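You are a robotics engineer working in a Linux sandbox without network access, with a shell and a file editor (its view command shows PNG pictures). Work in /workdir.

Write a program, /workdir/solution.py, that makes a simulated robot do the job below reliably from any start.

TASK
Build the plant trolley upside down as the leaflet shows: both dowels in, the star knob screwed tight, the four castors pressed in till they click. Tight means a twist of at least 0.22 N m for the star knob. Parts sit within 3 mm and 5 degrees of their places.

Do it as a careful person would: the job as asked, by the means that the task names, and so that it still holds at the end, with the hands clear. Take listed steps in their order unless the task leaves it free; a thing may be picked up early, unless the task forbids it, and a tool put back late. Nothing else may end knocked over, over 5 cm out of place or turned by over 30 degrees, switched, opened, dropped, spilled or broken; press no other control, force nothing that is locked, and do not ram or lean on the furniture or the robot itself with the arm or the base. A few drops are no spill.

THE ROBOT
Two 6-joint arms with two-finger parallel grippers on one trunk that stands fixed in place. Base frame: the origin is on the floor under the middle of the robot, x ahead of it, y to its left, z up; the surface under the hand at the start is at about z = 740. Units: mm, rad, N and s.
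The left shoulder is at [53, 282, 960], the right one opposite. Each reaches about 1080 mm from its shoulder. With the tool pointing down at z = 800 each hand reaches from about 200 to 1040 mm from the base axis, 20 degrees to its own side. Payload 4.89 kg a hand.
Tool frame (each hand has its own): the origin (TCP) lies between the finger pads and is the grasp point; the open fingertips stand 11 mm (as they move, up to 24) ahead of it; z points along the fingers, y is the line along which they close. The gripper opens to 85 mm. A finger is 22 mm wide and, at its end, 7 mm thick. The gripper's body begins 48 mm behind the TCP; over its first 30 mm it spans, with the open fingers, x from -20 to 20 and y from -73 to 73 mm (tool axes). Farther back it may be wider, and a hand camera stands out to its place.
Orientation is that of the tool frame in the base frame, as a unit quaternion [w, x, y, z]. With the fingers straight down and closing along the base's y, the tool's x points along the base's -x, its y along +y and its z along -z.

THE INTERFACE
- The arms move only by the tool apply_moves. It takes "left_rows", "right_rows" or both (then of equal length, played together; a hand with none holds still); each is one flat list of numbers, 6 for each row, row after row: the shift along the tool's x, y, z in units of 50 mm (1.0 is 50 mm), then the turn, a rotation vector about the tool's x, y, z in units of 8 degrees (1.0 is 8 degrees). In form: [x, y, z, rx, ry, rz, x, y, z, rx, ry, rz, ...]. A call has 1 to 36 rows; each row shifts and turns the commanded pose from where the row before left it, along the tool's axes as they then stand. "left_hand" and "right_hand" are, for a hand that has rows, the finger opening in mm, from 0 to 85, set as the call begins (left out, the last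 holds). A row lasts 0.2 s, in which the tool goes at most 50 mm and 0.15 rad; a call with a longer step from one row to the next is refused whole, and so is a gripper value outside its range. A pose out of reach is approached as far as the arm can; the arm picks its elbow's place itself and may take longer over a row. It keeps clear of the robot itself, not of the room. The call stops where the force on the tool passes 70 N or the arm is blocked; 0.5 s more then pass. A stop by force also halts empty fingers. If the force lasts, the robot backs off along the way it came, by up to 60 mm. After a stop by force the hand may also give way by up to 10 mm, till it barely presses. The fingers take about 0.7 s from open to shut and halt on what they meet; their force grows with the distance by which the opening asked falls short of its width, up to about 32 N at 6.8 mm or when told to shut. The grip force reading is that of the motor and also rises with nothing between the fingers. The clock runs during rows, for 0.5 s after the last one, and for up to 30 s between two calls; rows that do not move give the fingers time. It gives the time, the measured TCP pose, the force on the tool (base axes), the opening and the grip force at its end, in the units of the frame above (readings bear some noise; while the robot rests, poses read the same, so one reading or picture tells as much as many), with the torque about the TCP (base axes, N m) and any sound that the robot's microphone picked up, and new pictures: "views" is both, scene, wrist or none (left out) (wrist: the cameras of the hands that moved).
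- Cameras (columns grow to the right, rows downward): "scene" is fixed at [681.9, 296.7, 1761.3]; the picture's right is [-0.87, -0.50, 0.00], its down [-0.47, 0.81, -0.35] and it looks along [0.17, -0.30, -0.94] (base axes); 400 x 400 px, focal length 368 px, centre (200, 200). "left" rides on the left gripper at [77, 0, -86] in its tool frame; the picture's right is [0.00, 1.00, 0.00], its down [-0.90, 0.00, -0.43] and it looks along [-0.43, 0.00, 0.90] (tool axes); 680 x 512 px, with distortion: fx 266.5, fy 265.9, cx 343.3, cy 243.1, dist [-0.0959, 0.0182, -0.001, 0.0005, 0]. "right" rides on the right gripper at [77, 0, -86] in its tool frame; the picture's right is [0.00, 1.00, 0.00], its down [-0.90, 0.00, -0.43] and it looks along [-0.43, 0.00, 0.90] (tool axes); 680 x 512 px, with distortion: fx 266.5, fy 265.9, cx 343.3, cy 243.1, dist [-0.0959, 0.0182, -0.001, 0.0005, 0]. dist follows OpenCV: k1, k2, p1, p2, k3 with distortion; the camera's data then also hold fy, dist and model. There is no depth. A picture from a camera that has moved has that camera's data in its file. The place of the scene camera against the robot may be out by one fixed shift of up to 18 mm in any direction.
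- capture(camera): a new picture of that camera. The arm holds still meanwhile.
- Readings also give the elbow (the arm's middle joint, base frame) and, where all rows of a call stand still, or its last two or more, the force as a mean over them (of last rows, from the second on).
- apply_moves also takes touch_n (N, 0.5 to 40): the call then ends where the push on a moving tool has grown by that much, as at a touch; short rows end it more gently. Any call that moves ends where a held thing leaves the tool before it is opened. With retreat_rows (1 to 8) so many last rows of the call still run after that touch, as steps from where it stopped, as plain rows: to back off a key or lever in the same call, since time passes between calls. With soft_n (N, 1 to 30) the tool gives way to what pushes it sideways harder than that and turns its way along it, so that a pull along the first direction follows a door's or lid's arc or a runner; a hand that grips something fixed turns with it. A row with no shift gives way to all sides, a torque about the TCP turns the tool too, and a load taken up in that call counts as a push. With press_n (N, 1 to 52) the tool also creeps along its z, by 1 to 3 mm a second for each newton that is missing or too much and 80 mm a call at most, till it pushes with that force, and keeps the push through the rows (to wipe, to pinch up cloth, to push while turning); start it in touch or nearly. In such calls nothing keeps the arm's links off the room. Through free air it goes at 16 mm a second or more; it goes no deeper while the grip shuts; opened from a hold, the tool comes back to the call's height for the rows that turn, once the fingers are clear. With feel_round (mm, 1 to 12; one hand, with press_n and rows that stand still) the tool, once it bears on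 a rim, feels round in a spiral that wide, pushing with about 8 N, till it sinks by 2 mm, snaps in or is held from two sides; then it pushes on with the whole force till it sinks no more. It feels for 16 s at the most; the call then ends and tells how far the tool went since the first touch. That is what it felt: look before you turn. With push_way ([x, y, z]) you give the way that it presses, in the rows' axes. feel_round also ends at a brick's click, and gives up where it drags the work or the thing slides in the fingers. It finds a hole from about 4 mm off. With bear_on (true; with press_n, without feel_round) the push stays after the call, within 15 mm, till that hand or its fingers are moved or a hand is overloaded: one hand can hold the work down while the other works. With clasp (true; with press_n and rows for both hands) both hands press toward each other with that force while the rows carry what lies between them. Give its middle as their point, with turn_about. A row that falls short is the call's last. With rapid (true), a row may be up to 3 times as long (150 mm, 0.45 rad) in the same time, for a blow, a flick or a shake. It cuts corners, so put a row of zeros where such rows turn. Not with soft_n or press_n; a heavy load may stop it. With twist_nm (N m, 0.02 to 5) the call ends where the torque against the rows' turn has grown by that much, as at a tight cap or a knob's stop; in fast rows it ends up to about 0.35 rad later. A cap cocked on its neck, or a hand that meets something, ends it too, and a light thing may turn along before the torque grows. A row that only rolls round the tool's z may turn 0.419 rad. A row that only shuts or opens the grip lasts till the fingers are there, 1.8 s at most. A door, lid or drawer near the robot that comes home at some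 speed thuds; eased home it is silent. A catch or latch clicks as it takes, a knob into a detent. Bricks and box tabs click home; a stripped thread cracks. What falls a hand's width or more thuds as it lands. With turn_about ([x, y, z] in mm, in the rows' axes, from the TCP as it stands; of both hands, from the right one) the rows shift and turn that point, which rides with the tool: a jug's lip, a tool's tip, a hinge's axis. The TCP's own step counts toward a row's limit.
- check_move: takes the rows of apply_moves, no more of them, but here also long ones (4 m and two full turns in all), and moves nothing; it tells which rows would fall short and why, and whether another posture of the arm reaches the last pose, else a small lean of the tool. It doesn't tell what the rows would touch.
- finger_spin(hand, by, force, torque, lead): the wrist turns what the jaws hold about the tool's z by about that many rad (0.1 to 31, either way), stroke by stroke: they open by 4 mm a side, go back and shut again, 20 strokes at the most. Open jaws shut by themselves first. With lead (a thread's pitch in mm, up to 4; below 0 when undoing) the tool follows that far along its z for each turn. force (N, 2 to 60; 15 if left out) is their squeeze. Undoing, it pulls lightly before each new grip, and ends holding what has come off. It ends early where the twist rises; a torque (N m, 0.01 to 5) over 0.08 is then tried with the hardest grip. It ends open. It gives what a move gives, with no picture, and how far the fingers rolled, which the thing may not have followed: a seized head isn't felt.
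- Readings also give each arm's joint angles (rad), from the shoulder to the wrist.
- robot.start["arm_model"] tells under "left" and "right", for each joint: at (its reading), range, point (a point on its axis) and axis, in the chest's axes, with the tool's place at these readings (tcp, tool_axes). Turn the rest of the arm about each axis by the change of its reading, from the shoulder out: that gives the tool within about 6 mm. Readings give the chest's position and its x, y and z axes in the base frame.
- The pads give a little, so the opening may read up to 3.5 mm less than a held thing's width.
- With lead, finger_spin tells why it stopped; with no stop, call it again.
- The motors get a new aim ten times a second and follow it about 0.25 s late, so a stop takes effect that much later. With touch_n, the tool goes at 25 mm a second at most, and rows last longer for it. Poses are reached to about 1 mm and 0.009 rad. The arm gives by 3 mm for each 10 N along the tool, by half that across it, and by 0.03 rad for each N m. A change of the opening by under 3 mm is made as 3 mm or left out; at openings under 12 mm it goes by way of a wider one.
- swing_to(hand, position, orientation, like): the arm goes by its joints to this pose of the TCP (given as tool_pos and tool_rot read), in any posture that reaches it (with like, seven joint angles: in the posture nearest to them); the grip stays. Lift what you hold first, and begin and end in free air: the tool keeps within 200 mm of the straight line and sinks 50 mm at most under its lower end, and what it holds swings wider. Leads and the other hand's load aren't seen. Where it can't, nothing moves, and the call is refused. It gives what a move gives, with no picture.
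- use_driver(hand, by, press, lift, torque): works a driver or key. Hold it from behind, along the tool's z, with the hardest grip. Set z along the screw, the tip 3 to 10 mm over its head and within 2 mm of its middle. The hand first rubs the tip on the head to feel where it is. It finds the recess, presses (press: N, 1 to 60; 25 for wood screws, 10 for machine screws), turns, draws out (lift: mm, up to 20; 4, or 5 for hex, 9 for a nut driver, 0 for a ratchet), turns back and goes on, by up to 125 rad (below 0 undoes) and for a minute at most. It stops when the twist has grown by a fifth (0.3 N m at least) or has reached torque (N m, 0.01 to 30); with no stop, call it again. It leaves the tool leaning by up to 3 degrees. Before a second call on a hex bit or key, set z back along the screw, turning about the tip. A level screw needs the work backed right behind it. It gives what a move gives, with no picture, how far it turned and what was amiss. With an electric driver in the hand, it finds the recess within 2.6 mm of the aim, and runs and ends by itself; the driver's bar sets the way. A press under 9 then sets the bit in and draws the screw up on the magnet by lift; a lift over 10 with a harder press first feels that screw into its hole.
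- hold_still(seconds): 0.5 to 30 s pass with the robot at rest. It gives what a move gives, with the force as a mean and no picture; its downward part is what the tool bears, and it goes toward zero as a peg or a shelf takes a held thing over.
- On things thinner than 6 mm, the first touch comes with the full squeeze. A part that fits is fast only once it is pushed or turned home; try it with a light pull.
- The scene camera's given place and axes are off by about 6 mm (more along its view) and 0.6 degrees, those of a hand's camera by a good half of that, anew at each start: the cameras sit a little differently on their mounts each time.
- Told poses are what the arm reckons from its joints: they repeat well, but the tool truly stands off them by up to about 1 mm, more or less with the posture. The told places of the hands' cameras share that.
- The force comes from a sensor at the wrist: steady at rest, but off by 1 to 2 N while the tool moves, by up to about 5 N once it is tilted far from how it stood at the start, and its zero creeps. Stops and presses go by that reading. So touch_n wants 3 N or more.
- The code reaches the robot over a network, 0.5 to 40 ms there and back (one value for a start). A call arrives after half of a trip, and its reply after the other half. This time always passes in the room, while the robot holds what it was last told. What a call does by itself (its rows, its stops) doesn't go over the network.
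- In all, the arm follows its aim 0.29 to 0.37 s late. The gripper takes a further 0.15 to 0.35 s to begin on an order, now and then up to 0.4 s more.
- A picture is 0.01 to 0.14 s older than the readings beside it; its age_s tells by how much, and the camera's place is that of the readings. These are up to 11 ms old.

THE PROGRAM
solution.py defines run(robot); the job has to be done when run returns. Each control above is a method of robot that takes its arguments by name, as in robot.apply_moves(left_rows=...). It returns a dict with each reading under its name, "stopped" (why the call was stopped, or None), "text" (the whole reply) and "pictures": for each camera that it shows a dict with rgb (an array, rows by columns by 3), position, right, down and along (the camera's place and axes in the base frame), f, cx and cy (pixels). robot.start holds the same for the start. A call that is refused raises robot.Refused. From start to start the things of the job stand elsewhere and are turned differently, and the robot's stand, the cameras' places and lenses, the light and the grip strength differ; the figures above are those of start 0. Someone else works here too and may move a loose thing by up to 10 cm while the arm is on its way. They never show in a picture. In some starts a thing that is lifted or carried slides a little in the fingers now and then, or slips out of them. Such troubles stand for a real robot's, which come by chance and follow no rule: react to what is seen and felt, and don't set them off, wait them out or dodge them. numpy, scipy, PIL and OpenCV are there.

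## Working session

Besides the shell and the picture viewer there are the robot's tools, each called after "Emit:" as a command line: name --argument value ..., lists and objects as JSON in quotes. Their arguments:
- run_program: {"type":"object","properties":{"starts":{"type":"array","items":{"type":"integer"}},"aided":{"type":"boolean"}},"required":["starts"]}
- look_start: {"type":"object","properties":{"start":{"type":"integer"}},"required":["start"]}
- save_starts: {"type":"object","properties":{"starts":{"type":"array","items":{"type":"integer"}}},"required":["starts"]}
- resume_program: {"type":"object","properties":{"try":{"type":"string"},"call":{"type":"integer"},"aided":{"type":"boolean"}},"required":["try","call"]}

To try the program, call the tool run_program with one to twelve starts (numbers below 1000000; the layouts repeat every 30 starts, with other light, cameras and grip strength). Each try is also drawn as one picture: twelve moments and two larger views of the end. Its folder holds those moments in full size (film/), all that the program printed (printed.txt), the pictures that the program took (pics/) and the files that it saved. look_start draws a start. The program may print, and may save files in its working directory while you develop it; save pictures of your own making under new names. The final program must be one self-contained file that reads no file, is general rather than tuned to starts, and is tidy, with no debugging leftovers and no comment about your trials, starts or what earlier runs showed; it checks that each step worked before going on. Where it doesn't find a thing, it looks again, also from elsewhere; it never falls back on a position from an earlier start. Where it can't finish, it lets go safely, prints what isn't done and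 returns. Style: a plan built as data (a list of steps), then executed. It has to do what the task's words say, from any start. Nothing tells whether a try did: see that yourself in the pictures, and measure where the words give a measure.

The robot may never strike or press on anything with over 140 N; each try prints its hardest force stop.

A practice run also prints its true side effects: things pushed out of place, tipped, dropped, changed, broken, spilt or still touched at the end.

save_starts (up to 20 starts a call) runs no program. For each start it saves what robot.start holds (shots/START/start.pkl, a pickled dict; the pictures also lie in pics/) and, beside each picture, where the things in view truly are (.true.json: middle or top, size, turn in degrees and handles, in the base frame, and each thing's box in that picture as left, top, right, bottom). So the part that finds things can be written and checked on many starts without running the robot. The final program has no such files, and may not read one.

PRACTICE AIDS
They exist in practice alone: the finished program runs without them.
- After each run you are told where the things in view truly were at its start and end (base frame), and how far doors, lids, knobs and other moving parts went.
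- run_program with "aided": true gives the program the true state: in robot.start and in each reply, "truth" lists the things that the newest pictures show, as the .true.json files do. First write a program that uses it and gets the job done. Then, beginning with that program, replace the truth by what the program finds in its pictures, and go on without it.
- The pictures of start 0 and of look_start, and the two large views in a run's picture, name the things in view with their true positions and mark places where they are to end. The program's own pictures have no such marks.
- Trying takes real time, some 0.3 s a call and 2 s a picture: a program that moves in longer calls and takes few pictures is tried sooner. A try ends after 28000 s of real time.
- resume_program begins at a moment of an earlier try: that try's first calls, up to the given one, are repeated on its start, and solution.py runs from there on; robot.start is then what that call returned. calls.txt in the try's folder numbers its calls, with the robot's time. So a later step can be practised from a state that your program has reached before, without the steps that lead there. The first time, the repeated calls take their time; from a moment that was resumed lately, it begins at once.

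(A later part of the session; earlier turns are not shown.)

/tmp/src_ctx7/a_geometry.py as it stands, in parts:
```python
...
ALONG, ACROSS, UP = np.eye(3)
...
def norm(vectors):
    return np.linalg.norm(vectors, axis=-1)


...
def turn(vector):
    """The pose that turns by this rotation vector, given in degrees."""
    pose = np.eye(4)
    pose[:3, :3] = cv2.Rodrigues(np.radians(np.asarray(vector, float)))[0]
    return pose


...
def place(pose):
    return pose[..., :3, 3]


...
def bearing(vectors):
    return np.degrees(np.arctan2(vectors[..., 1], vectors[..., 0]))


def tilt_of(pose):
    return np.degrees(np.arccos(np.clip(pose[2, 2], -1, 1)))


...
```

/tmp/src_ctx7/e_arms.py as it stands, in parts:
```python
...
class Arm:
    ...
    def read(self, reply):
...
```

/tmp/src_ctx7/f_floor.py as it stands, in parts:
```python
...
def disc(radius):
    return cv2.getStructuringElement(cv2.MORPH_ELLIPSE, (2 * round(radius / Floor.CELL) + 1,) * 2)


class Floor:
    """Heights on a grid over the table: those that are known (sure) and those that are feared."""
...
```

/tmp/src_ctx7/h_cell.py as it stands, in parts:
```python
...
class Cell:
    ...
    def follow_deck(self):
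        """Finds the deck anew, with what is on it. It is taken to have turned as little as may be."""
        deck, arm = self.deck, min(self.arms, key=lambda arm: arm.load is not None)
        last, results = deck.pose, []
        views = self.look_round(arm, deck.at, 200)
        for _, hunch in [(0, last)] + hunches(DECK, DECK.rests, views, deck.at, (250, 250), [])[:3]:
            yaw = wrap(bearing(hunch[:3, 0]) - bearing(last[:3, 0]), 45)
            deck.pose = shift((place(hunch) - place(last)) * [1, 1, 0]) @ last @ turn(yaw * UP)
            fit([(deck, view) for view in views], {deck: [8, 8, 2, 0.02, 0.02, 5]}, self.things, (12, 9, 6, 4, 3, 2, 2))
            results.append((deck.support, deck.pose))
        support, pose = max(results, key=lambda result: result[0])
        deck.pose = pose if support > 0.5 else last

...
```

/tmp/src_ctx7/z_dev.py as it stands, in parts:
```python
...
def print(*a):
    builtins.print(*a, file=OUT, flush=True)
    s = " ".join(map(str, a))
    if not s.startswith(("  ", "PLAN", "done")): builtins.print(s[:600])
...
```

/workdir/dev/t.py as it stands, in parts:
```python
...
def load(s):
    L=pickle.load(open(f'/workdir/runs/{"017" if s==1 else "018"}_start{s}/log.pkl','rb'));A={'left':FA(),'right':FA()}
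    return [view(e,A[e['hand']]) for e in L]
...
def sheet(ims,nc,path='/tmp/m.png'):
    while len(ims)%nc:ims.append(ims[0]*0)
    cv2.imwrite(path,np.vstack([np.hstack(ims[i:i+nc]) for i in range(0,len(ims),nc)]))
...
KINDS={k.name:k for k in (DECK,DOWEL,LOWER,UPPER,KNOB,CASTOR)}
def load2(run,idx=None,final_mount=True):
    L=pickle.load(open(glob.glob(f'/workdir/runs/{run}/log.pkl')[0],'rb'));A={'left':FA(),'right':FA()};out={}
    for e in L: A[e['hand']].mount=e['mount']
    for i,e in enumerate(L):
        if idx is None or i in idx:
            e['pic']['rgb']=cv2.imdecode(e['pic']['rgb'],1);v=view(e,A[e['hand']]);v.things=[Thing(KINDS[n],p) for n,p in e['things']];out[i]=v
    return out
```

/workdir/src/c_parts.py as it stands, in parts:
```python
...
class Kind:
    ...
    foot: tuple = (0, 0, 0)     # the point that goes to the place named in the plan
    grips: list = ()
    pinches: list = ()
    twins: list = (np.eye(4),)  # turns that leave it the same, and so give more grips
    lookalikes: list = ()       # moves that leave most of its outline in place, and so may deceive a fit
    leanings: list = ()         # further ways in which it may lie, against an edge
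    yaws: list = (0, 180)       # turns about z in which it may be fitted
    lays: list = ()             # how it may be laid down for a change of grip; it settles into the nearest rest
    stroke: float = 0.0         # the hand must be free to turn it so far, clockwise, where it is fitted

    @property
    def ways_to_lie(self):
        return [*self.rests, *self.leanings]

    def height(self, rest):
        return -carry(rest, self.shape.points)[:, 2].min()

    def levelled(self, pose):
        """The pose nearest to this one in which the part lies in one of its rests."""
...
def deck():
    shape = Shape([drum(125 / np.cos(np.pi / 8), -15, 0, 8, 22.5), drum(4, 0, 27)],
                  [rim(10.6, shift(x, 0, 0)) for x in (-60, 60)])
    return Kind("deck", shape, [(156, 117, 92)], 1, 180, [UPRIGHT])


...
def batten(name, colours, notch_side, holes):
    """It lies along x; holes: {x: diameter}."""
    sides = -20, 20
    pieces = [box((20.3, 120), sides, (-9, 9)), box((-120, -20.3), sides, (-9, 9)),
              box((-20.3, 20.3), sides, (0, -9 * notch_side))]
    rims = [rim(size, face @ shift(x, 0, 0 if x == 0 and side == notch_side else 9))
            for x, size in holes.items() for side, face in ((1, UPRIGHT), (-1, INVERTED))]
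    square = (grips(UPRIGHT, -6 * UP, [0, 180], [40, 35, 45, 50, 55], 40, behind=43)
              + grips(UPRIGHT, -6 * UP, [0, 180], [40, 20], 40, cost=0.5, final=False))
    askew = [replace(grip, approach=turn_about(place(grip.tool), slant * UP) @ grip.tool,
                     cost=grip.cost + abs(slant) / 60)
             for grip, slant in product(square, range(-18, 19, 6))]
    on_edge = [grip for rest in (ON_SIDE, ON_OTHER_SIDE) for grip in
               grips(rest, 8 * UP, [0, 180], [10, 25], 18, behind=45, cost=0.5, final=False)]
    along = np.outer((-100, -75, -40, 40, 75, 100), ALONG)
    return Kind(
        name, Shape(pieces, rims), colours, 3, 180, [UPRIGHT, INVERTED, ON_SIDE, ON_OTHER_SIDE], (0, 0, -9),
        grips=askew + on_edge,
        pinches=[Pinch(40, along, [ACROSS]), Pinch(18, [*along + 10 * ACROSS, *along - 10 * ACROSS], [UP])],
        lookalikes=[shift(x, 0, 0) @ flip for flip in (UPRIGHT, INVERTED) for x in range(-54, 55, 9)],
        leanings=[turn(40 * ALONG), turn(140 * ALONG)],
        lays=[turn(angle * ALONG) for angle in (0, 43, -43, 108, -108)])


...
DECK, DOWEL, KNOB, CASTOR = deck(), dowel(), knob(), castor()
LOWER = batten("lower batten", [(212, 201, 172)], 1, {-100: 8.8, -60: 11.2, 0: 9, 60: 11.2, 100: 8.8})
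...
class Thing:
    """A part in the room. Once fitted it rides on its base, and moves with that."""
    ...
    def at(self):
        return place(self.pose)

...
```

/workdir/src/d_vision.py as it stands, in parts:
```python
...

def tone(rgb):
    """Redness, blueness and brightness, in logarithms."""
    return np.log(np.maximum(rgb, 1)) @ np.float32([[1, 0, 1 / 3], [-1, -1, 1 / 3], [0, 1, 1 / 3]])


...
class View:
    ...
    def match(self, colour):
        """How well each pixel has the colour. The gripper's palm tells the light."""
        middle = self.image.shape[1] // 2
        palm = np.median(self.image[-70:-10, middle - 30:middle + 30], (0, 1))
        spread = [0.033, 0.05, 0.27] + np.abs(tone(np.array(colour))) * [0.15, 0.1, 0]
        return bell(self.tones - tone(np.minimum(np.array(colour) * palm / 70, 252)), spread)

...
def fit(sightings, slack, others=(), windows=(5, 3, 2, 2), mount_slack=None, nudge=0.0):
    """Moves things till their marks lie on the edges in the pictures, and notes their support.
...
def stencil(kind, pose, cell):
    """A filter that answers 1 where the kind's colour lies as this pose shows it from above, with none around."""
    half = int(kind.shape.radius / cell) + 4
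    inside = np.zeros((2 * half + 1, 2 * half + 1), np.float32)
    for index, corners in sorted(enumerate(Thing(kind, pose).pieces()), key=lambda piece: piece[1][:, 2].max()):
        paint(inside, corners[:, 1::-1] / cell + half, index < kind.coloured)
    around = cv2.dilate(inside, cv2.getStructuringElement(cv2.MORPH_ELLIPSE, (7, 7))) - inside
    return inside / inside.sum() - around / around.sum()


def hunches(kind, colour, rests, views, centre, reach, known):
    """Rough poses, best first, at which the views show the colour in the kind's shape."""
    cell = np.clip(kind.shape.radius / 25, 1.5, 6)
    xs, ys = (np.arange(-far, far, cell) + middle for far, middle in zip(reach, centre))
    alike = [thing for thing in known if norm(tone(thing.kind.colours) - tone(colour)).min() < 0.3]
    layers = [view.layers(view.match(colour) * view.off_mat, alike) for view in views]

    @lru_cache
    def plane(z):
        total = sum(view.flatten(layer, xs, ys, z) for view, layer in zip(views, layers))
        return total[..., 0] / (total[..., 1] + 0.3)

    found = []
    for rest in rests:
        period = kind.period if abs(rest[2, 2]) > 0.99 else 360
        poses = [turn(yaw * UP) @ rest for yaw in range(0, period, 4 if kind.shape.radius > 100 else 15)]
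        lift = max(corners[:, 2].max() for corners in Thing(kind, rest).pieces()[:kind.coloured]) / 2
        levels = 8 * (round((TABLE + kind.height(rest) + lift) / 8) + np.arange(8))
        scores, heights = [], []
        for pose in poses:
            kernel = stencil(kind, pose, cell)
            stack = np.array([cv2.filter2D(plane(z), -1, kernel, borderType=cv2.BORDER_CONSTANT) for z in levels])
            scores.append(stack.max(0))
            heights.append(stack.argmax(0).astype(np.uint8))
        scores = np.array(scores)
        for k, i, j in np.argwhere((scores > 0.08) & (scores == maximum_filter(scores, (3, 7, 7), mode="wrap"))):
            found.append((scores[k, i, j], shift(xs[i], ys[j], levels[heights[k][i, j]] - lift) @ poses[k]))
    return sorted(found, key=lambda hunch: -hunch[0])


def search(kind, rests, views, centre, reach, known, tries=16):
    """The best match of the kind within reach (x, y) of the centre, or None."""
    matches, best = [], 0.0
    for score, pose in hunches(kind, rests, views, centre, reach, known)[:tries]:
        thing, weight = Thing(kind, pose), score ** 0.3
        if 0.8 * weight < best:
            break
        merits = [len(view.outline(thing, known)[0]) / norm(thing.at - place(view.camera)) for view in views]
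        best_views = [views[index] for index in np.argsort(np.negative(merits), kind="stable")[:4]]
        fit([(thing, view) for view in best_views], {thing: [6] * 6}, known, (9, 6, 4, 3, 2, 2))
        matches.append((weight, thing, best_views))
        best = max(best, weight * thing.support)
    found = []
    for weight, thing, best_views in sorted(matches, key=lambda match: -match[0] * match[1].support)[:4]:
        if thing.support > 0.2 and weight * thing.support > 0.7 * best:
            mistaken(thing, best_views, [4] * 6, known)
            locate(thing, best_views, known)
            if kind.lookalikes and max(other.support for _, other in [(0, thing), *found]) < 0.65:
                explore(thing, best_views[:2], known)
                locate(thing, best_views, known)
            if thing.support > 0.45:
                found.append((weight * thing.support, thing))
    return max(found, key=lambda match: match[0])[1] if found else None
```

```bash
cd /workdir && python - <<'EOF'
from dev.sub import *
sub("d_vision.py",'''    matches, best = [], 0.0
    for score, pose in hunches(kind, rests, views, centre, reach, known)[:tries]:
''','''    guesses = [hunch for colour in kind.colours for hunch in
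               hunches(kind, colour, rests, views, centre, reach, known)[:tries]]
    matches, best = [], 0.0
    for score, pose in sorted(guesses, key=lambda hunch: -hunch[0]):
''')
sub("d_vision.py","            if thing.support > 0.45:\n","            if thing.support > kind.least_support:\n")
sub("c_parts.py","    stroke: float = 0.0         # the hand must be free to turn it so far, clockwise, where it is fitted\n","    stroke: float = 0.0         # the hand must be free to turn it so far, clockwise, where it is fitted\n    least_support: float = 0.45     # a match with a smaller share of its marks in the pictures is not believed\n")
sub("c_parts.py","lays=[turn(angle * ALONG) for angle in (0, 43, -43, 108, -108)])","lays=[turn(angle * ALONG) for angle in (0, 43, -43, 108, -108)], least_support=0.6)")
sub("h_cell.py","""        for _, hunch in [(0, last)] + hunches(DECK, DECK.rests, views, deck.at, (250, 250), [])[:3]:""","""        for _, hunch in [(0, last)] + hunches(DECK, *DECK.colours, DECK.rests, views, deck.at, (250, 250), [])[:3]:""")
EOF
cat > dev/e23.py <<'EOF'
# all logged cases of a batten lying somewhere else than at its start or its place
exec(open('/workdir/dev/t.py').read())
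import os
from multiprocessing import Pool
cv2.setNumThreads(1)
cases=[]
for run in sorted(os.listdir('runs')):
    if run[:3]<'022' or not os.path.exists(f'runs/{run}/log.pkl'): continue
    L=pickle.load(open(f'runs/{run}/log.pkl','rb'));seen=set()
    if not L or 'things' not in L[0] or 'mount' not in L[0]: continue
    for i in range(len(L)-1):
        if L[i].get('load') or L[i+1].get('load') or L[i]['hand']!=L[i+1]['hand']: continue
        for x in L[i]['truth']:
            if 'batten' in x['name'] and any(y['name']==x['name'] and y['centre']==x['centre'] for y in L[i+1]['truth']):
                c=np.array(x['centre']);key=(x['name'],*np.round(c/3))
                if key in seen or min(norm(c-p) for p in ((935,302,774),(935,388,774),(965,40,779)))<4: continue
                seen.add(key);cases.append((run,i,x['name'],c,x['tilt'],x['yaw']))
def go(case):
    run,i,name,c,tilt,yaw=case;V=load2(run,[i,i+1]);vs=list(V.values());k=KINDS[name];t0=time.process_time()
    known=[t for t in vs[0].things if t.kind is not k]
    o=search(k,k.ways_to_lie,vs,c+[20,-30,0],(220,220),known)
    return f"{run} {i} {name} {c} tilt {tilt} yaw {yaw} -> "+(f"err {norm(o.at-c):.1f} tilt {tilt_of(o.pose):.0f} sup {o.support:.2f}" if o else "NONE")+f" {time.process_time()-t0:.0f}s"
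print(len(cases))
for r in Pool(os.cpu_count()).map(go,cases): print(r)
EOF
nproc; OMP_NUM_THREADS=1 timeout 560 python dev/e23.py
```

```text
2
68
024_start11 33 upper batten [932. 401. 774.] tilt 0 yaw 19.0 -> err 1.5 tilt 0 sup 0.90 9s
024_start11 59 lower batten [966.  38. 783.] tilt 2 yaw -92.0 -> err 2.0 tilt 5 sup 0.93 8s
024_start11 59 upper batten [966.  38. 783.] tilt 2 yaw -2.0 -> err 2.0 tilt 0 sup 0.88 8s
024_start11 69 lower batten [968.  39. 784.] tilt 2 yaw -93.0 -> err 1.7 tilt 5 sup 0.93 5s
024_start11 69 upper batten [968.  38. 784.] tilt 2 yaw -3.0 -> err 1.4 tilt 3 sup 0.93 8s
024_start11 79 lower batten [968.  37. 784.] tilt 2 yaw -93.0 -> err 2.4 tilt 7 sup 0.90 7s
024_start11 79 upper batten [968.  37. 784.] tilt 2 yaw -3.0 -> err 3.6 tilt 0 sup 0.81 11s
024_start11 109 lower batten [971.  36. 785.] tilt 2 yaw -93.0 -> err 1.8 tilt 7 sup 0.88 6s
024_start11 109 upper batten [971.  36. 784.] tilt 2 yaw -3.0 -> err 4.1 tilt 0 sup 0.81 12s
024_start11 129 upper batten [972.  35. 785.] tilt 2 yaw -3.0 -> err 2.8 tilt 0 sup 0.82 8s
024_start11 139 lower batten [972.  34. 785.] tilt 3 yaw -93.0 -> err 1.5 tilt 6 sup 0.88 6s
024_start11 139 upper batten [972.  34. 785.] tilt 3 yaw -3.0 -> err 0.8 tilt 3 sup 0.91 11s
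025_start14 33 upper batten [929. 277. 774.] tilt 0 yaw 17.0 -> err 1.0 tilt 0 sup 0.87 8s
025_start16 35 upper batten [933. 399. 774.] tilt 0 yaw 22.0 -> err 0.9 tilt 0 sup 0.80 8s
028_start18 39 lower batten [959. 160. 779.] tilt 0 yaw -60.0 -> err 0.7 tilt 0 sup 0.86 5s
028_start18 44 lower batten [ 677. -101.  749.] tilt 0 yaw -80.0 -> NONE 20s
028_start18 52 upper batten [917. 144. 791.] tilt 12 yaw 11.0 -> err 1.0 tilt 12 sup 0.92 8s
028_start20 38 lower batten [932. 293. 774.] tilt 0 yaw -11.0 -> err 0.7 tilt 0 sup 0.91 5s
028_start20 48 upper batten [927. 252. 773.] tilt 1 yaw 9.0 -> err 0.6 tilt 0 sup 0.90 9s
028_start24 38 lower batten [945. 245. 770.] tilt 4 yaw -31.0 -> err 1.1 tilt 3 sup 0.90 5s
028_start24 50 upper batten [930. 259. 773.] tilt 1 yaw 13.0 -> err 1.1 tilt 0 sup 0.82 14s
028_start24 60 upper batten [650.  -1. 749.] tilt 0 yaw 0.0 -> err 1.8 tilt 0 sup 0.87 8s
028_start24 68 upper batten [657.   0. 749.] tilt 0 yaw 0.0 -> err 1.4 tilt 0 sup 0.94 8s
028_start24 74 upper batten [683.  -1. 749.] tilt 0 yaw 0.0 -> err 1.7 tilt 0 sup 0.93 10s
028_start25 35 lower batten [947. 241. 770.] tilt 3 yaw -28.0 -> err 0.9 tilt 3 sup 0.91 5s
028_start25 45 upper batten [929. 263. 773.] tilt 1 yaw 13.0 -> err 0.3 tilt 0 sup 0.81 12s
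029_start24 35 lower batten [956. 187. 777.] tilt 5 yaw -47.0 -> err 0.9 tilt 3 sup 0.87 6s
029_start24 45 upper batten [932. 402. 774.] tilt 0 yaw 19.0 -> err 1.5 tilt 0 sup 0.87 9s
029_start28 27 lower batten [944. 251. 770.] tilt 3 yaw -25.0 -> err 2.4 tilt 4 sup 0.92 5s
029_start28 37 upper batten [934. 403. 774.] tilt 0 yaw 18.0 -> err 2.0 tilt 0 sup 0.90 13s
029_start28 41 upper batten [932. 407. 770.] tilt 3 yaw 28.0 -> err 2.7 tilt 8 sup 0.87 10s
029_start29 41 upper batten [914. 105. 792.] tilt 10 yaw 1.0 -> err 2.2 tilt 10 sup 0.84 11s
029_start30 49 upper batten [929. 294. 774.] tilt 0 yaw 14.0 -> err 0.5 tilt 0 sup 0.82 10s
030_start20 37 upper batten [931. 403. 774.] tilt 0 yaw 19.0 -> err 1.6 tilt 0 sup 0.91 9s
030_start24 34 lower batten [933. 287. 774.] tilt 0 yaw -20.0 -> err 1.6 tilt 0 sup 0.85 5s
030_start24 44 upper batten [934. 405. 774.] tilt 0 yaw 20.0 -> err 1.7 tilt 0 sup 0.85 10s
030_start28 31 lower batten [973. 135. 779.] tilt 0 yaw -54.0 -> err 1.3 tilt 0 sup 0.89 6s
030_start28 35 lower batten [925. 130. 788.] tilt 21 yaw -52.0 -> err 2.2 tilt 20 sup 0.81 8s
030_start28 40 lower batten [677.  98. 749.] tilt 0 yaw -60.0 -> NONE 23s
030_start28 42 lower batten [748. 100. 749.] tilt 0 yaw -72.0 -> NONE 5s
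030_start28 54 upper batten [933. 403. 774.] tilt 0 yaw 19.0 -> err 2.0 tilt 0 sup 0.90 9s
030_start30 31 lower batten [977. 130. 779.] tilt 0 yaw -45.0 -> err 1.0 tilt 0 sup 0.89 5s
030_start30 36 lower batten [681.   1. 749.] tilt 0 yaw -60.0 -> NONE 5s
030_start30 44 upper batten [918. 123. 792.] tilt 10 yaw 10.0 -> err 1.4 tilt 10 sup 0.87 12s
033_start13 29 lower batten [957. 184. 777.] tilt 5 yaw -49.0 -> err 0.7 tilt 4 sup 0.90 6s
033_start14 31 lower batten [932. 287. 774.] tilt 0 yaw -20.0 -> err 1.1 tilt 0 sup 0.88 5s
033_start14 41 upper batten [936. 405. 774.] tilt 0 yaw 21.0 -> err 1.4 tilt 0 sup 0.85 10s
033_start14 45 upper batten [932. 272. 774.] tilt 0 yaw 13.0 -> err 0.2 tilt 0 sup 0.88 9s
033_start15 31 lower batten [933. 292. 774.] tilt 0 yaw -12.0 -> NONE 24s
033_start62 35 lower batten [973. 113. 790.] tilt 40 yaw -73.0 -> NONE 25s
033_start62 45 lower batten [981. 123. 786.] tilt 23 yaw -49.0 -> NONE 9s
033_start62 53 lower batten [872.  87. 779.] tilt 0 yaw -12.0 -> err 0.9 tilt 180 sup 0.87 8s
033_start62 58 lower batten [ 668. -238.  749.] tilt 0 yaw -15.0 -> NONE 9s
033_start9015 29 lower batten [931. 291. 774.] tilt 0 yaw -11.0 -> err 1.3 tilt 0 sup 0.92 5s
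033_start9015 39 upper batten [933. 328. 774.] tilt 0 yaw 16.0 -> err 1.4 tilt 0 sup 0.93 10s
034_start19 40 upper batten [928. 287. 774.] tilt 0 yaw 13.0 -> err 1.4 tilt 0 sup 0.92 9s
034_start19 44 upper batten [913.  46. 795.] tilt 12 yaw 2.0 -> err 2.0 tilt 16 sup 0.76 11s
034_start4000 40 upper batten [929. 249. 773.] tilt 1 yaw 10.0 -> err 1.0 tilt 0 sup 0.87 9s
034_start4000 44 upper batten [920. 112. 793.] tilt 10 yaw 8.0 -> err 1.3 tilt 10 sup 0.89 8s
035_start1 49 lower batten [959. 164. 779.] tilt 0 yaw -58.0 -> err 0.8 tilt 0 sup 0.89 5s
035_start1 54 lower batten [ 680. -101.  749.] tilt 0 yaw -80.0 -> NONE 16s
035_start2 38 lower batten [981. 102. 788.] tilt 30 yaw -74.0 -> err 0.5 tilt 30 sup 0.93 5s
035_start2 43 lower batten [ 683. -201.  749.] tilt 0 yaw -80.0 -> NONE 13s
035_start3 33 upper batten [927. 321. 774.] tilt 0 yaw 20.0 -> err 1.0 tilt 0 sup 0.90 8s
035_start5 27 lower batten [933. 292. 774.] tilt 0 yaw -11.0 -> err 0.4 tilt 0 sup 0.91 5s
035_start6 35 lower batten [959. 156. 779.] tilt 0 yaw -58.0 -> err 1.4 tilt 0 sup 0.85 5s
035_start6 40 lower batten [ 680. -100.  749.] tilt 0 yaw -80.0 -> NONE 20s
035_start7 49 upper batten [929. 308. 774.] tilt 0 yaw 13.0 -> err 0.8 tilt 0 sup 0.88 8s
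```

```bash
cd /workdir && cat > dev/e18.py <<'EOF'
exec(open('/workdir/dev/t.py').read())
ims=[]
for run,i in (('033_start15',31),('033_start62',35),('033_start62',45),('035_start6',40)):
    V=load2(run,[i,i+1])
    for v in V.values(): ims.append(cv2.resize(v.rgb[:,:,::-1],None,fx=.6,fy=.6,interpolation=cv2.INTER_AREA))
    v=V[i];ims.append(cv2.resize(np.uint8(np.dstack([v.match(LOWER.colours[0])*v.off_mat]*3)*255),None,fx=.6,fy=.6,interpolation=cv2.INTER_AREA))
sheet(ims,3)
EOF
rm -f /tmp/m.png; python dev/e18.py
```

```text
(no output)
```

View /tmp/m.png

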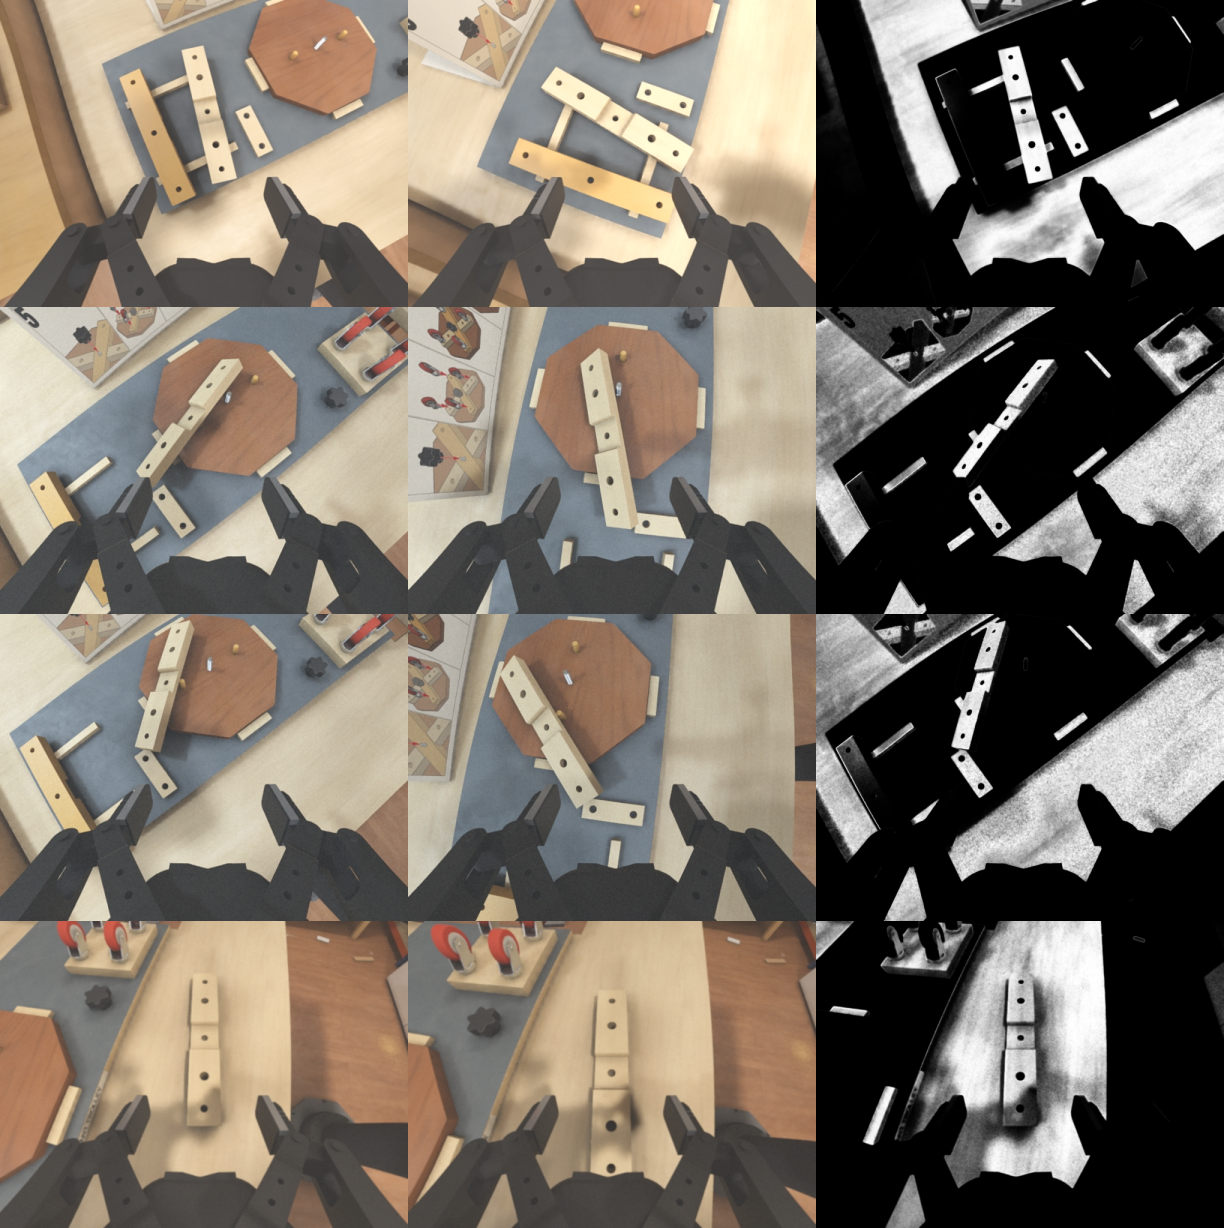

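```bash
cd /workdir && cat > dev/e18.py <<'EOF'
exec(open('/workdir/dev/t.py').read())
for run,i,c in (('033_start15',31,(933,292,774)),('033_start62',35,(973,113,790)),('033_start62',45,(981,123,786))):
    V=load2(run,[i,i+1]);vs=list(V.values());c=np.array(c)
    known=[t for t in vs[0].things if t.kind is not LOWER]
    print(run,[(t.kind.name,t.at.round()) for t in known])
    H=hunches(LOWER,*LOWER.colours,LOWER.ways_to_lie,vs,c+[20,-30,0],(220,220),known)
    for sc,p in H[:22]:
        t=Thing(LOWER,p);fit([(t,v) for v in vs],{t:[6]*6},known,(9,6,4,3,2,2));print(round(sc,2),place(p),round(bearing(p[:3,0])),round(tilt_of(p)),'->',t.at,round(tilt_of(t.pose)),round(t.support,2))
EOF
python dev/e18.py
```

```text
033_start15 [('deck', array([965.,  41., 770.])), ('dowel', array([965., 101., 773.])), ('dowel', array([966., -19., 773.])), ('upper batten', array([936., 388., 774.])), ('star knob', array([ 850., -130.,  772.])), ('castor', array([ 845., -311.,  804.])), ('castor', array([ 925., -311.,  804.])), ('castor', array([ 925., -226.,  804.])), ('castor', array([ 845., -226.,  804.]))]
0.63 [991.61 461.64 755.5 ] 0 0 -> [993.37 462.84 749.48] 20 0.4
0.63 [991.61 461.64 755.5 ] 0 180 -> [993.62 462.79 749.58] 160 0.42
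0.57 [1050.17  461.64  755.5 ] 0 0 -> [1052.87  462.88  749.12] 20 0.29
0.57 [1050.17  461.64  755.5 ] 0 180 -> [1052.96  463.14  748.43] 160 0.32
0.56 [991.61 461.64 758.12] 0 40 -> [992.4  463.2  751.09] 28 0.26
0.56 [991.61 461.64 758.12] 0 140 -> [994.32 462.08 749.73] 148 0.23
0.55 [991.61 461.64 758.12] 180 40 -> [994.19 462.23 748.58] 33 0.24
0.55 [991.61 461.64 758.12] 180 140 -> [994.07 463.1  754.19] 137 0.25
0.52 [1050.17  461.64  758.12] 0 40 -> [1049.36  462.43  750.87] 22 0.21
0.52 [1050.17  461.64  758.12] 0 140 -> [1051.57  461.29  750.17] 145 0.14
0.51 [1152.64  364.05  747.5 ] 88 0 -> [1158.35  359.63  741.89] 19 0.12
0.51 [1152.64  364.05  747.5 ] 88 180 -> [1150.62  362.36  748.39] 165 0.2
0.51 [1050.17  461.64  758.12] 180 40 -> [1050.15  462.24  747.42] 34 0.18
0.51 [1050.17  461.64  758.12] 180 140 -> [1047.91  463.12  754.15] 137 0.18
0.45 [884.26 461.64 747.5 ] 0 0 -> [882.53 463.86 746.81] 20 0.38
0.45 [884.26 461.64 747.5 ] 0 180 -> [883.09 464.23 746.  ] 160 0.43
0.43 [947.7  285.98 763.5 ] 168 0 -> [947.32 285.78 766.5 ] 10 0.46
0.43 [947.7  285.98 763.5 ] 168 180 -> [947.78 285.84 767.3 ] 169 0.57
0.43 [942.82 285.98 758.12] -12 40 -> [935.89 289.76 775.96] 37 0.38
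0.43 [942.82 285.98 758.12] -12 140 -> [941.69 288.24 766.89] 165 0.46
0.41 [942.82 285.98 758.12] 168 40 -> [936.97 289.96 769.78] 10 0.5
0.41 [942.82 285.98 758.12] 168 140 -> [937.18 289.39 774.3 ] 141 0.37
033_start62 [('deck', array([965.,  40., 770.])), ('dowel', array([965., 100., 773.])), ('dowel', array([965., -20., 773.])), ('upper batten', array([935., 388., 775.])), ('star knob', array([ 851., -130.,  771.])), ('castor', array([ 925., -311.,  804.])), ('castor', array([ 845., -311.,  804.])), ('castor', array([ 925., -226.,  804.])), ('castor', array([ 845., -226.,  803.]))]
0.53 [792.52 -15.01 758.12] 92 40 -> [788.59 -19.27 752.12] 47 0.07
0.53 [792.52 -15.01 758.12] 92 140 -> [790.08 -18.52 755.48] 144 0.14
0.53 [792.52 -15.01 763.5 ] 92 0 -> [784.16 -20.96 756.66] 30 0.3
0.53 [792.52 -15.01 763.5 ] 92 180 -> [783.57 -20.81 755.93] 149 0.38
0.52 [792.52 -15.01 766.12] -88 40 -> [784.82 -24.59 751.52] 33 0.25
0.52 [792.52 -15.01 766.12] -88 140 -> [785.75 -20.22 763.1 ] 132 0.22
0.49 [792.52  72.82 763.5 ] 88 0 -> [783.32  69.35 754.61] 30 0.27
0.49 [792.52  72.82 763.5 ] 88 180 -> [783.4   68.32 754.82] 150 0.3
0.49 [792.52  33.78 758.12] 92 40 -> [790.35  33.01 755.92] 45 0.09
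0.49 [792.52  33.78 758.12] 92 140 -> [790.98  36.21 757.86] 142 0.17
0.49 [792.52  38.66 763.5 ] 88 0 -> [784.19  34.98 754.32] 22 0.23
0.49 [792.52  38.66 763.5 ] 88 180 -> [783.46  34.71 754.33] 152 0.26
0.48 [792.52  72.82 758.12] 88 40 -> [791.66  72.72 757.68] 44 0.08
0.48 [792.52  72.82 758.12] 88 140 -> [791.16  71.98 759.1 ] 144 0.16
0.48 [973.06 116.73 798.  ] 108 90 -> [974.6  118.93 797.93] 78 0.38
0.48 [973.06 116.73 798.  ] -72 90 -> [974.61 118.91 797.93] 78 0.38
0.48 [792.52  72.82 758.12] -92 40 -> [791.36  72.77 760.46] 36 0.18
0.48 [792.52  72.82 758.12] -92 140 -> [791.68  71.95 757.05] 139 0.08
0.47 [792.52  33.78 758.12] -88 40 -> [790.15  38.85 757.79] 39 0.2
0.47 [792.52  33.78 758.12] -88 140 -> [791.67  34.51 757.31] 136 0.09
0.46 [973.06 111.85 798.  ] -72 90 -> [973.1  114.19 798.25] 93 0.33
0.46 [973.06 111.85 798.  ] 108 90 -> [973.1  114.17 798.26] 93 0.33
033_start62 [('deck', array([965.,  40., 770.])), ('dowel', array([965., 100., 773.])), ('dowel', array([965., -20., 773.])), ('upper batten', array([935., 388., 775.])), ('star knob', array([ 851., -130.,  771.])), ('castor', array([ 925., -311.,  804.])), ('castor', array([ 845., -311.,  804.])), ('castor', array([ 925., -226.,  804.])), ('castor', array([ 845., -226.,  803.]))]
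0.47 [790.76  -5.01 758.  ] 88 90 -> [790.89  -7.52 752.6 ] 94 0.21
0.47 [790.76  -5.01 758.  ] -92 90 -> [790.9   -7.63 752.55] 94 0.21
0.46 [790.76  -5.01 758.  ] -92 90 -> [790.9   -7.12 750.21] 86 0.23
0.46 [790.76  -5.01 758.  ] 88 90 -> [790.93  -7.12 750.7 ] 86 0.22
0.46 [790.76  58.42 758.  ] 92 90 -> [791.38  58.84 751.37] 91 0.25
0.46 [790.76  58.42 758.  ] -88 90 -> [791.33  58.9  750.99] 91 0.25
0.44 [790.76  58.42 758.  ] -88 90 -> [790.9   60.85 751.25] 88 0.27
0.44 [790.76  58.42 758.  ] 92 90 -> [790.95  60.93 751.53] 88 0.27
0.41 [985.94 121.85 787.5 ] 128 0 -> [984.03 123.9  786.73] 3 0.3
0.41 [985.94 121.85 787.5 ] 128 180 -> [983.54 123.98 788.97] 173 0.31
0.41 [790.76 190.17 758.  ] 92 90 -> [790.95 192.3  750.05] 92 0.2
0.41 [790.76 190.17 758.  ] -88 90 -> [790.94 192.32 750.33] 92 0.2
0.41 [800.52  58.42 806.12] 92 40 -> [801.12  59.03 808.3 ] 39 0.12
0.41 [800.52  58.42 806.12] 92 140 -> [800.84  54.84 798.83] 130 0.26
0.4 [985.94 121.85 782.12] 128 40 -> [984.65 123.93 782.48] 39 0.29
0.4 [985.94 121.85 782.12] 128 140 -> [986.31 124.4  776.25] 152 0.46
0.4 [790.76 146.25 758.  ] -88 90 -> [791.19 147.65 755.71] 88 0.2
0.4 [790.76 146.25 758.  ] 92 90 -> [791.25 147.7  756.  ] 88 0.24
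0.4 [800.52  58.42 806.12] -88 40 -> [801.15  57.39 801.31] 48 0.25
0.4 [800.52  58.42 806.12] -88 140 -> [800.8   61.33 811.15] 136 0.13
0.4 [790.76 190.17 758.  ] -88 90 -> [790.53 192.99 750.41] 88 0.24
0.4 [790.76 190.17 758.  ] 92 90 -> [790.57 192.94 750.57] 88 0.24
```

```bash
cd /workdir && cat src/b_shapes.py | sed -n 1,105p; cat dev/e21.py
```

```text
# -------------------------------------------------------------------- shapes

def box(xs, ys, zs):
    return np.array(list(product(xs, ys, zs)), float)


def ring(radius, z=0.0, count=24, first=0.0):
    """Points round the z axis; the radius may differ from point to point."""
    angles = np.radians(first + np.arange(count) * 360 / count)
    return np.c_[radius * np.cos(angles), radius * np.sin(angles), np.full(count, z)]


def drum(radius, low, high, count=24, first=0.0):
    return np.vstack([ring(radius, low, count, first), ring(radius, high, count, first)])


def edge(a, b, normals):
    """Marks along a straight edge. A mark is a point, the stretch that it stands for and its two faces' normals."""
    count = int(np.ceil(norm(b - a) ** 0.75 / 1.6))
    return np.array([[a + (b - a) * (i + 0.5) / count, (b - a) / count, *normals] for i in range(count)])


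def rim(diameter, pose):
    """Marks round the mouth of a hole whose axis is the pose's z."""
    out = ring(1.0) @ pose[:3, :3].T
    normal = np.tile(pose[:3, 2], (len(out), 1))
    stretch = np.cross(normal, out) * np.pi * diameter / len(out)
    return np.stack([place(pose) + out * diameter / 2, stretch, normal, -out], 1)


class Solid:
    """A convex piece of a shape."""

    def __init__(self, corners):
        hull = ConvexHull(corners)
        self.corners = hull.points[hull.vertices]
        self.faces = np.unique(hull.equations.round(5), axis=0)
        marks = []
        for face, (triangle, neighbours) in enumerate(zip(hull.simplices, hull.neighbors)):
            for k, other in enumerate(neighbours):
                normals = hull.equations[[face, other], :3]
                if other > face and normals[0] @ normals[1] < 0.9999:
                    marks.append(edge(*hull.points[np.delete(triangle, k)], normals))
        self.marks = np.vstack(marks)

    def heights(self, points):
        return self.faces[:, :3] @ points.T + self.faces[:, 3:]

    def hides(self, points, eye, margin):
        """Which of the points have this piece, grown by the margin, between them and the eye."""
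        heights = self.heights(points)
        rise = self.heights(eye[None]) - heights + 1e-9
        crossing = (margin - heights) / rise
        return np.where(rise < 0, crossing, 0).max(0, initial=0) < np.where(rise > 0, crossing, 1).min(0, initial=1)


class Shape:
    """A form in its own axes: convex pieces, and the marks that a picture shows of it.

    Standing upright, it may be sunk in a hole up to the height socket.
    """

    def __init__(self, pieces, marks=(), outlined=True, socket=-np.inf):
        self.solids, self.socket = [Solid(corners) for corners in pieces], socket
        edges = []
        for solid in self.solids:
            buried = [other.heights(solid.marks[:, 0]).max(0) < 0.05 for other in self.solids if other is not solid]
            edges.append(solid.marks[~np.any(buried + [np.zeros(len(solid.marks), bool)], 0)])
        self.points = np.vstack([*pieces, np.vstack(edges)[::4, 0]])
        self.radius = norm(self.points).max()
        self.marks = np.vstack([*marks, *edges] if outlined else marks)


def fingertip(gap):
    """How far the fingers' ends stand ahead of the TCP at this opening."""
    return np.sqrt(57.15 ** 2 - (gap / 2 - 6) ** 2) - 33


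@lru_cache
def gripper(gap):
    """The gripper in the tool's axes. Its marks are the borders of the grey strips on the pads."""
    y, z = gap / 2, fingertip(gap)
    finger = [[box((-11, 11), (y, y + 7), (z - 37.5, z))],
              [box((-7.5, 7.5), (y + 7, y + 14), (z - 9,)), box((-7.5, 7.5), (y + 7, y + 19), (z - 44,))],
              [box((-19.5, 19.5), (y + 3, y + 16), (z - 50, z - 43)), box((-19.5, 19.5), (6, 20), (-88,))],
              [box((-14, 14), (y + 8, y + 36), (z - 54, z - 43)), box((-14, 14), (30, 73), (-95,))]]
    palm = np.vstack([box((-18, 18), (-24, 24), (-48,)), box((-37, 37), (-40, 40), (-100, -75))])
    marks = []
    for side in (-1, 1):
        strip = box((11,), (side * (y + 1.64), side * (y + 6.69)), (z - 37.6, z - 3.7))
        borders = [(0, 1), (2, 3)] + [(0, 2), (1, 3)] * 3     # the short ones count threefold
        marks += [edge(strip[a], strip[b], (ALONG, UP)) for a, b in borders]
    pieces = [np.vstack(piece) * [1, side, 1] for piece in finger for side in (-1, 1)]
    return Shape(pieces + [palm], marks, outlined=False)


@lru_cache
def hand_points(gap):
    """Points of the gripper, its camera and the wrist, for judging clearance."""
    y, z = gap / 2, fingertip(gap)
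    tips = box((-11, -5, 5, 11), (-y - 7, -y, y, y + 7), (z - 10, z - 5, z))
    wrist = [ring(42, z, 12) for z in range(-270, -110, 30)]
    return np.vstack([tips, gripper(gap).points, box((55, 100), (-25, 0, 25), (-115, -75)), *wrist])
exec(open('/workdir/dev/t.py').read())
from multiprocessing import Pool
for a in sys.argv[2:]: exec(a)
cases=pickle.load(open('/workdir/dev/fallen.pkl','rb'))+[('033_start4000',80,np.array([899,-331,782.]),129),('033_start4000',96,np.array([899,-331,782.]),129)]
def job(c):
    cv2.setNumThreads(1)
    run,i,c,tilt=c; vs=list(load2(run,[i,i+1]).values()); t0=time.time()
    t=search(CASTOR,CASTOR.ways_to_lie,vs,c+[20,-20,0],(100,100),vs[0].things)
    e=t and norm(carry(t.pose,np.array([[-2.25,0,-13.1]]))[0]-c)
    return f"{run[:3]}_{run[9:]} v{i} tilt {tilt}: "+(f"err {e:.1f} tilt {tilt_of(t.pose):.0f} sup {t.support:.2f}" if t else "none"), bool(t and e<5 and abs(tilt_of(t.pose)-tilt)<13), time.time()-t0
sel=cases if sys.argv[1]=='all' else [cases[int(k)] for k in sys.argv[1].split(',')]
with Pool(2) as p: R=p.map(job,sel,1)
for k,(s,ok,_) in enumerate(R):
    if not ok or len(sel)<20: print(k,s)
print(sum(r[1] for r in R),'of',len(R),'time',np.mean([r[2] for r in R]))
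```

```bash
cd /workdir && python - <<'EOF'
from dev.sub import *
sub("d_vision.py",'''    """Rough poses, best first, at which the views show the colour in the kind's shape."""
    cell = np.clip(kind.shape.radius / 25, 1.5, 6)
''','''    """Rough poses, best first, at which the views show the colour in the kind's shape, and in no much wider patch."""
    cell = np.clip(kind.shape.radius / 25, 1.5, 6)
    too_wide = oval((0.75 * np.median(np.ptp(kind.shape.points, axis=0)) + 5) / cell)
''')
sub("d_vision.py",'''        return total[..., 0] / (total[..., 1] + 0.3)
''','''        return cv2.morphologyEx(total[..., 0] / (total[..., 1] + 0.3), cv2.MORPH_TOPHAT, too_wide)
''')
sub("d_vision.py",'''def tone(rgb):''','''def oval(radius):
    return cv2.getStructuringElement(cv2.MORPH_ELLIPSE, (2 * round(radius) + 1,) * 2)


def tone(rgb):''')
sub("d_vision.py","cv2.dilate(inside, cv2.getStructuringElement(cv2.MORPH_ELLIPSE, (7, 7)))","cv2.dilate(inside, oval(3))")
sub("f_floor.py","    return cv2.getStructuringElement(cv2.MORPH_ELLIPSE, (2 * round(radius / Floor.CELL) + 1,) * 2)","    return oval(radius / Floor.CELL)")
EOF
sed -i 's/if run\[:3\]<.022. or/if run[:3]<"025" or/' dev/e23.py; OMP_NUM_THREADS=1 timeout 570 python dev/e23.py
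```

```text
56
025_start14 33 upper batten [929. 277. 774.] tilt 0 yaw 17.0 -> err 1.0 tilt 0 sup 0.87 8s
025_start16 35 upper batten [933. 399. 774.] tilt 0 yaw 22.0 -> err 0.9 tilt 0 sup 0.80 9s
028_start18 39 lower batten [959. 160. 779.] tilt 0 yaw -60.0 -> err 0.7 tilt 0 sup 0.86 5s
028_start18 44 lower batten [ 677. -101.  749.] tilt 0 yaw -80.0 -> NONE 7s
028_start18 52 upper batten [917. 144. 791.] tilt 12 yaw 11.0 -> err 1.0 tilt 12 sup 0.92 8s
028_start20 38 lower batten [932. 293. 774.] tilt 0 yaw -11.0 -> err 0.7 tilt 0 sup 0.91 5s
028_start20 48 upper batten [927. 252. 773.] tilt 1 yaw 9.0 -> err 0.6 tilt 0 sup 0.90 9s
028_start24 38 lower batten [945. 245. 770.] tilt 4 yaw -31.0 -> err 1.1 tilt 3 sup 0.90 5s
028_start24 50 upper batten [930. 259. 773.] tilt 1 yaw 13.0 -> err 1.1 tilt 0 sup 0.82 12s
028_start24 60 upper batten [650.  -1. 749.] tilt 0 yaw 0.0 -> err 1.8 tilt 0 sup 0.87 9s
028_start24 68 upper batten [657.   0. 749.] tilt 0 yaw 0.0 -> err 1.4 tilt 0 sup 0.94 8s
028_start24 74 upper batten [683.  -1. 749.] tilt 0 yaw 0.0 -> err 1.7 tilt 0 sup 0.93 9s
028_start25 35 lower batten [947. 241. 770.] tilt 3 yaw -28.0 -> err 0.9 tilt 3 sup 0.91 5s
028_start25 45 upper batten [929. 263. 773.] tilt 1 yaw 13.0 -> err 0.3 tilt 0 sup 0.81 9s
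029_start24 35 lower batten [956. 187. 777.] tilt 5 yaw -47.0 -> err 0.9 tilt 3 sup 0.87 4s
029_start24 45 upper batten [932. 402. 774.] tilt 0 yaw 19.0 -> err 1.5 tilt 0 sup 0.87 9s
029_start28 27 lower batten [944. 251. 770.] tilt 3 yaw -25.0 -> err 2.4 tilt 4 sup 0.92 5s
029_start28 37 upper batten [934. 403. 774.] tilt 0 yaw 18.0 -> err 2.0 tilt 0 sup 0.90 12s
029_start28 41 upper batten [932. 407. 770.] tilt 3 yaw 28.0 -> err 2.7 tilt 8 sup 0.87 8s
029_start29 41 upper batten [914. 105. 792.] tilt 10 yaw 1.0 -> err 2.2 tilt 10 sup 0.84 9s
029_start30 49 upper batten [929. 294. 774.] tilt 0 yaw 14.0 -> err 0.5 tilt 0 sup 0.82 8s
030_start20 37 upper batten [931. 403. 774.] tilt 0 yaw 19.0 -> err 1.6 tilt 0 sup 0.91 9s
030_start24 34 lower batten [933. 287. 774.] tilt 0 yaw -20.0 -> err 1.6 tilt 0 sup 0.85 6s
030_start24 44 upper batten [934. 405. 774.] tilt 0 yaw 20.0 -> err 1.7 tilt 0 sup 0.85 12s
030_start28 31 lower batten [973. 135. 779.] tilt 0 yaw -54.0 -> err 1.3 tilt 0 sup 0.89 5s
030_start28 35 lower batten [925. 130. 788.] tilt 21 yaw -52.0 -> err 2.2 tilt 20 sup 0.81 5s
030_start28 40 lower batten [677.  98. 749.] tilt 0 yaw -60.0 -> err 2.0 tilt 0 sup 0.90 4s
030_start28 42 lower batten [748. 100. 749.] tilt 0 yaw -72.0 -> err 1.3 tilt 0 sup 0.87 4s
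030_start28 54 upper batten [933. 403. 774.] tilt 0 yaw 19.0 -> err 2.0 tilt 0 sup 0.90 8s
030_start30 31 lower batten [977. 130. 779.] tilt 0 yaw -45.0 -> err 1.0 tilt 0 sup 0.89 5s
030_start30 36 lower batten [681.   1. 749.] tilt 0 yaw -60.0 -> err 1.0 tilt 0 sup 0.93 5s
030_start30 44 upper batten [918. 123. 792.] tilt 10 yaw 10.0 -> err 1.4 tilt 10 sup 0.87 9s
033_start13 29 lower batten [957. 184. 777.] tilt 5 yaw -49.0 -> err 0.7 tilt 4 sup 0.90 4s
033_start14 31 lower batten [932. 287. 774.] tilt 0 yaw -20.0 -> err 1.1 tilt 0 sup 0.88 5s
033_start14 41 upper batten [936. 405. 774.] tilt 0 yaw 21.0 -> err 1.4 tilt 0 sup 0.85 12s
033_start14 45 upper batten [932. 272. 774.] tilt 0 yaw 13.0 -> err 0.2 tilt 0 sup 0.88 8s
033_start15 31 lower batten [933. 292. 774.] tilt 0 yaw -12.0 -> err 1.2 tilt 0 sup 0.88 5s
033_start62 35 lower batten [973. 113. 790.] tilt 40 yaw -73.0 -> err 0.4 tilt 39 sup 0.93 7s
033_start62 45 lower batten [981. 123. 786.] tilt 23 yaw -49.0 -> NONE 12s
033_start62 53 lower batten [872.  87. 779.] tilt 0 yaw -12.0 -> err 0.9 tilt 180 sup 0.87 8s
033_start62 58 lower batten [ 668. -238.  749.] tilt 0 yaw -15.0 -> err 1.3 tilt 0 sup 0.80 5s
033_start9015 29 lower batten [931. 291. 774.] tilt 0 yaw -11.0 -> err 1.3 tilt 0 sup 0.92 5s
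033_start9015 39 upper batten [933. 328. 774.] tilt 0 yaw 16.0 -> err 1.4 tilt 0 sup 0.93 9s
034_start19 40 upper batten [928. 287. 774.] tilt 0 yaw 13.0 -> err 1.4 tilt 0 sup 0.92 8s
034_start19 44 upper batten [913.  46. 795.] tilt 12 yaw 2.0 -> err 2.0 tilt 16 sup 0.76 10s
034_start4000 40 upper batten [929. 249. 773.] tilt 1 yaw 10.0 -> err 1.0 tilt 0 sup 0.87 7s
034_start4000 44 upper batten [920. 112. 793.] tilt 10 yaw 8.0 -> err 1.3 tilt 10 sup 0.89 8s
035_start1 49 lower batten [959. 164. 779.] tilt 0 yaw -58.0 -> err 0.8 tilt 0 sup 0.89 6s
035_start1 54 lower batten [ 680. -101.  749.] tilt 0 yaw -80.0 -> err 1.1 tilt 0 sup 0.86 9s
035_start2 38 lower batten [981. 102. 788.] tilt 30 yaw -74.0 -> err 0.5 tilt 30 sup 0.93 5s
035_start2 43 lower batten [ 683. -201.  749.] tilt 0 yaw -80.0 -> err 1.1 tilt 0 sup 0.83 6s
035_start3 33 upper batten [927. 321. 774.] tilt 0 yaw 20.0 -> err 1.0 tilt 0 sup 0.90 9s
035_start5 27 lower batten [933. 292. 774.] tilt 0 yaw -11.0 -> err 0.4 tilt 0 sup 0.91 4s
035_start6 35 lower batten [959. 156. 779.] tilt 0 yaw -58.0 -> err 1.4 tilt 0 sup 0.85 4s
035_start6 40 lower batten [ 680. -100.  749.] tilt 0 yaw -80.0 -> err 1.2 tilt 0 sup 0.83 5s
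035_start7 49 upper batten [929. 308. 774.] tilt 0 yaw 13.0 -> err 0.8 tilt 0 sup 0.88 9s
```

```bash
cd /workdir && grep -n "too_wide\|def oval" src/*.py && OMP_NUM_THREADS=1 timeout 570 python dev/e21.py all
```

```text
src/d_vision.py:9:def oval(radius):
src/d_vision.py:258:    too_wide = oval((0.75 * np.median(np.ptp(kind.shape.points, axis=0)) + 5) / cell)
src/d_vision.py:266:        return cv2.morphologyEx(total[..., 0] / (total[..., 1] + 0.3), cv2.MORPH_TOPHAT, too_wide)
11 028_24 v92 tilt 101: err 5.1 tilt 102 sup 0.72
15 028_24 v175 tilt 55: err 12.9 tilt 60 sup 0.60
29 029_29 v66 tilt 94: none
32 029_30 v94 tilt 101: err 8.7 tilt 36 sup 0.71
37 030_30 v60 tilt 102: err 5.0 tilt 81 sup 0.66
44 033_4000 v69 tilt 129: none
45 033_4000 v73 tilt 129: none
46 033_4000 v77 tilt 129: none
42 of 50 time 6.480750188827515
```

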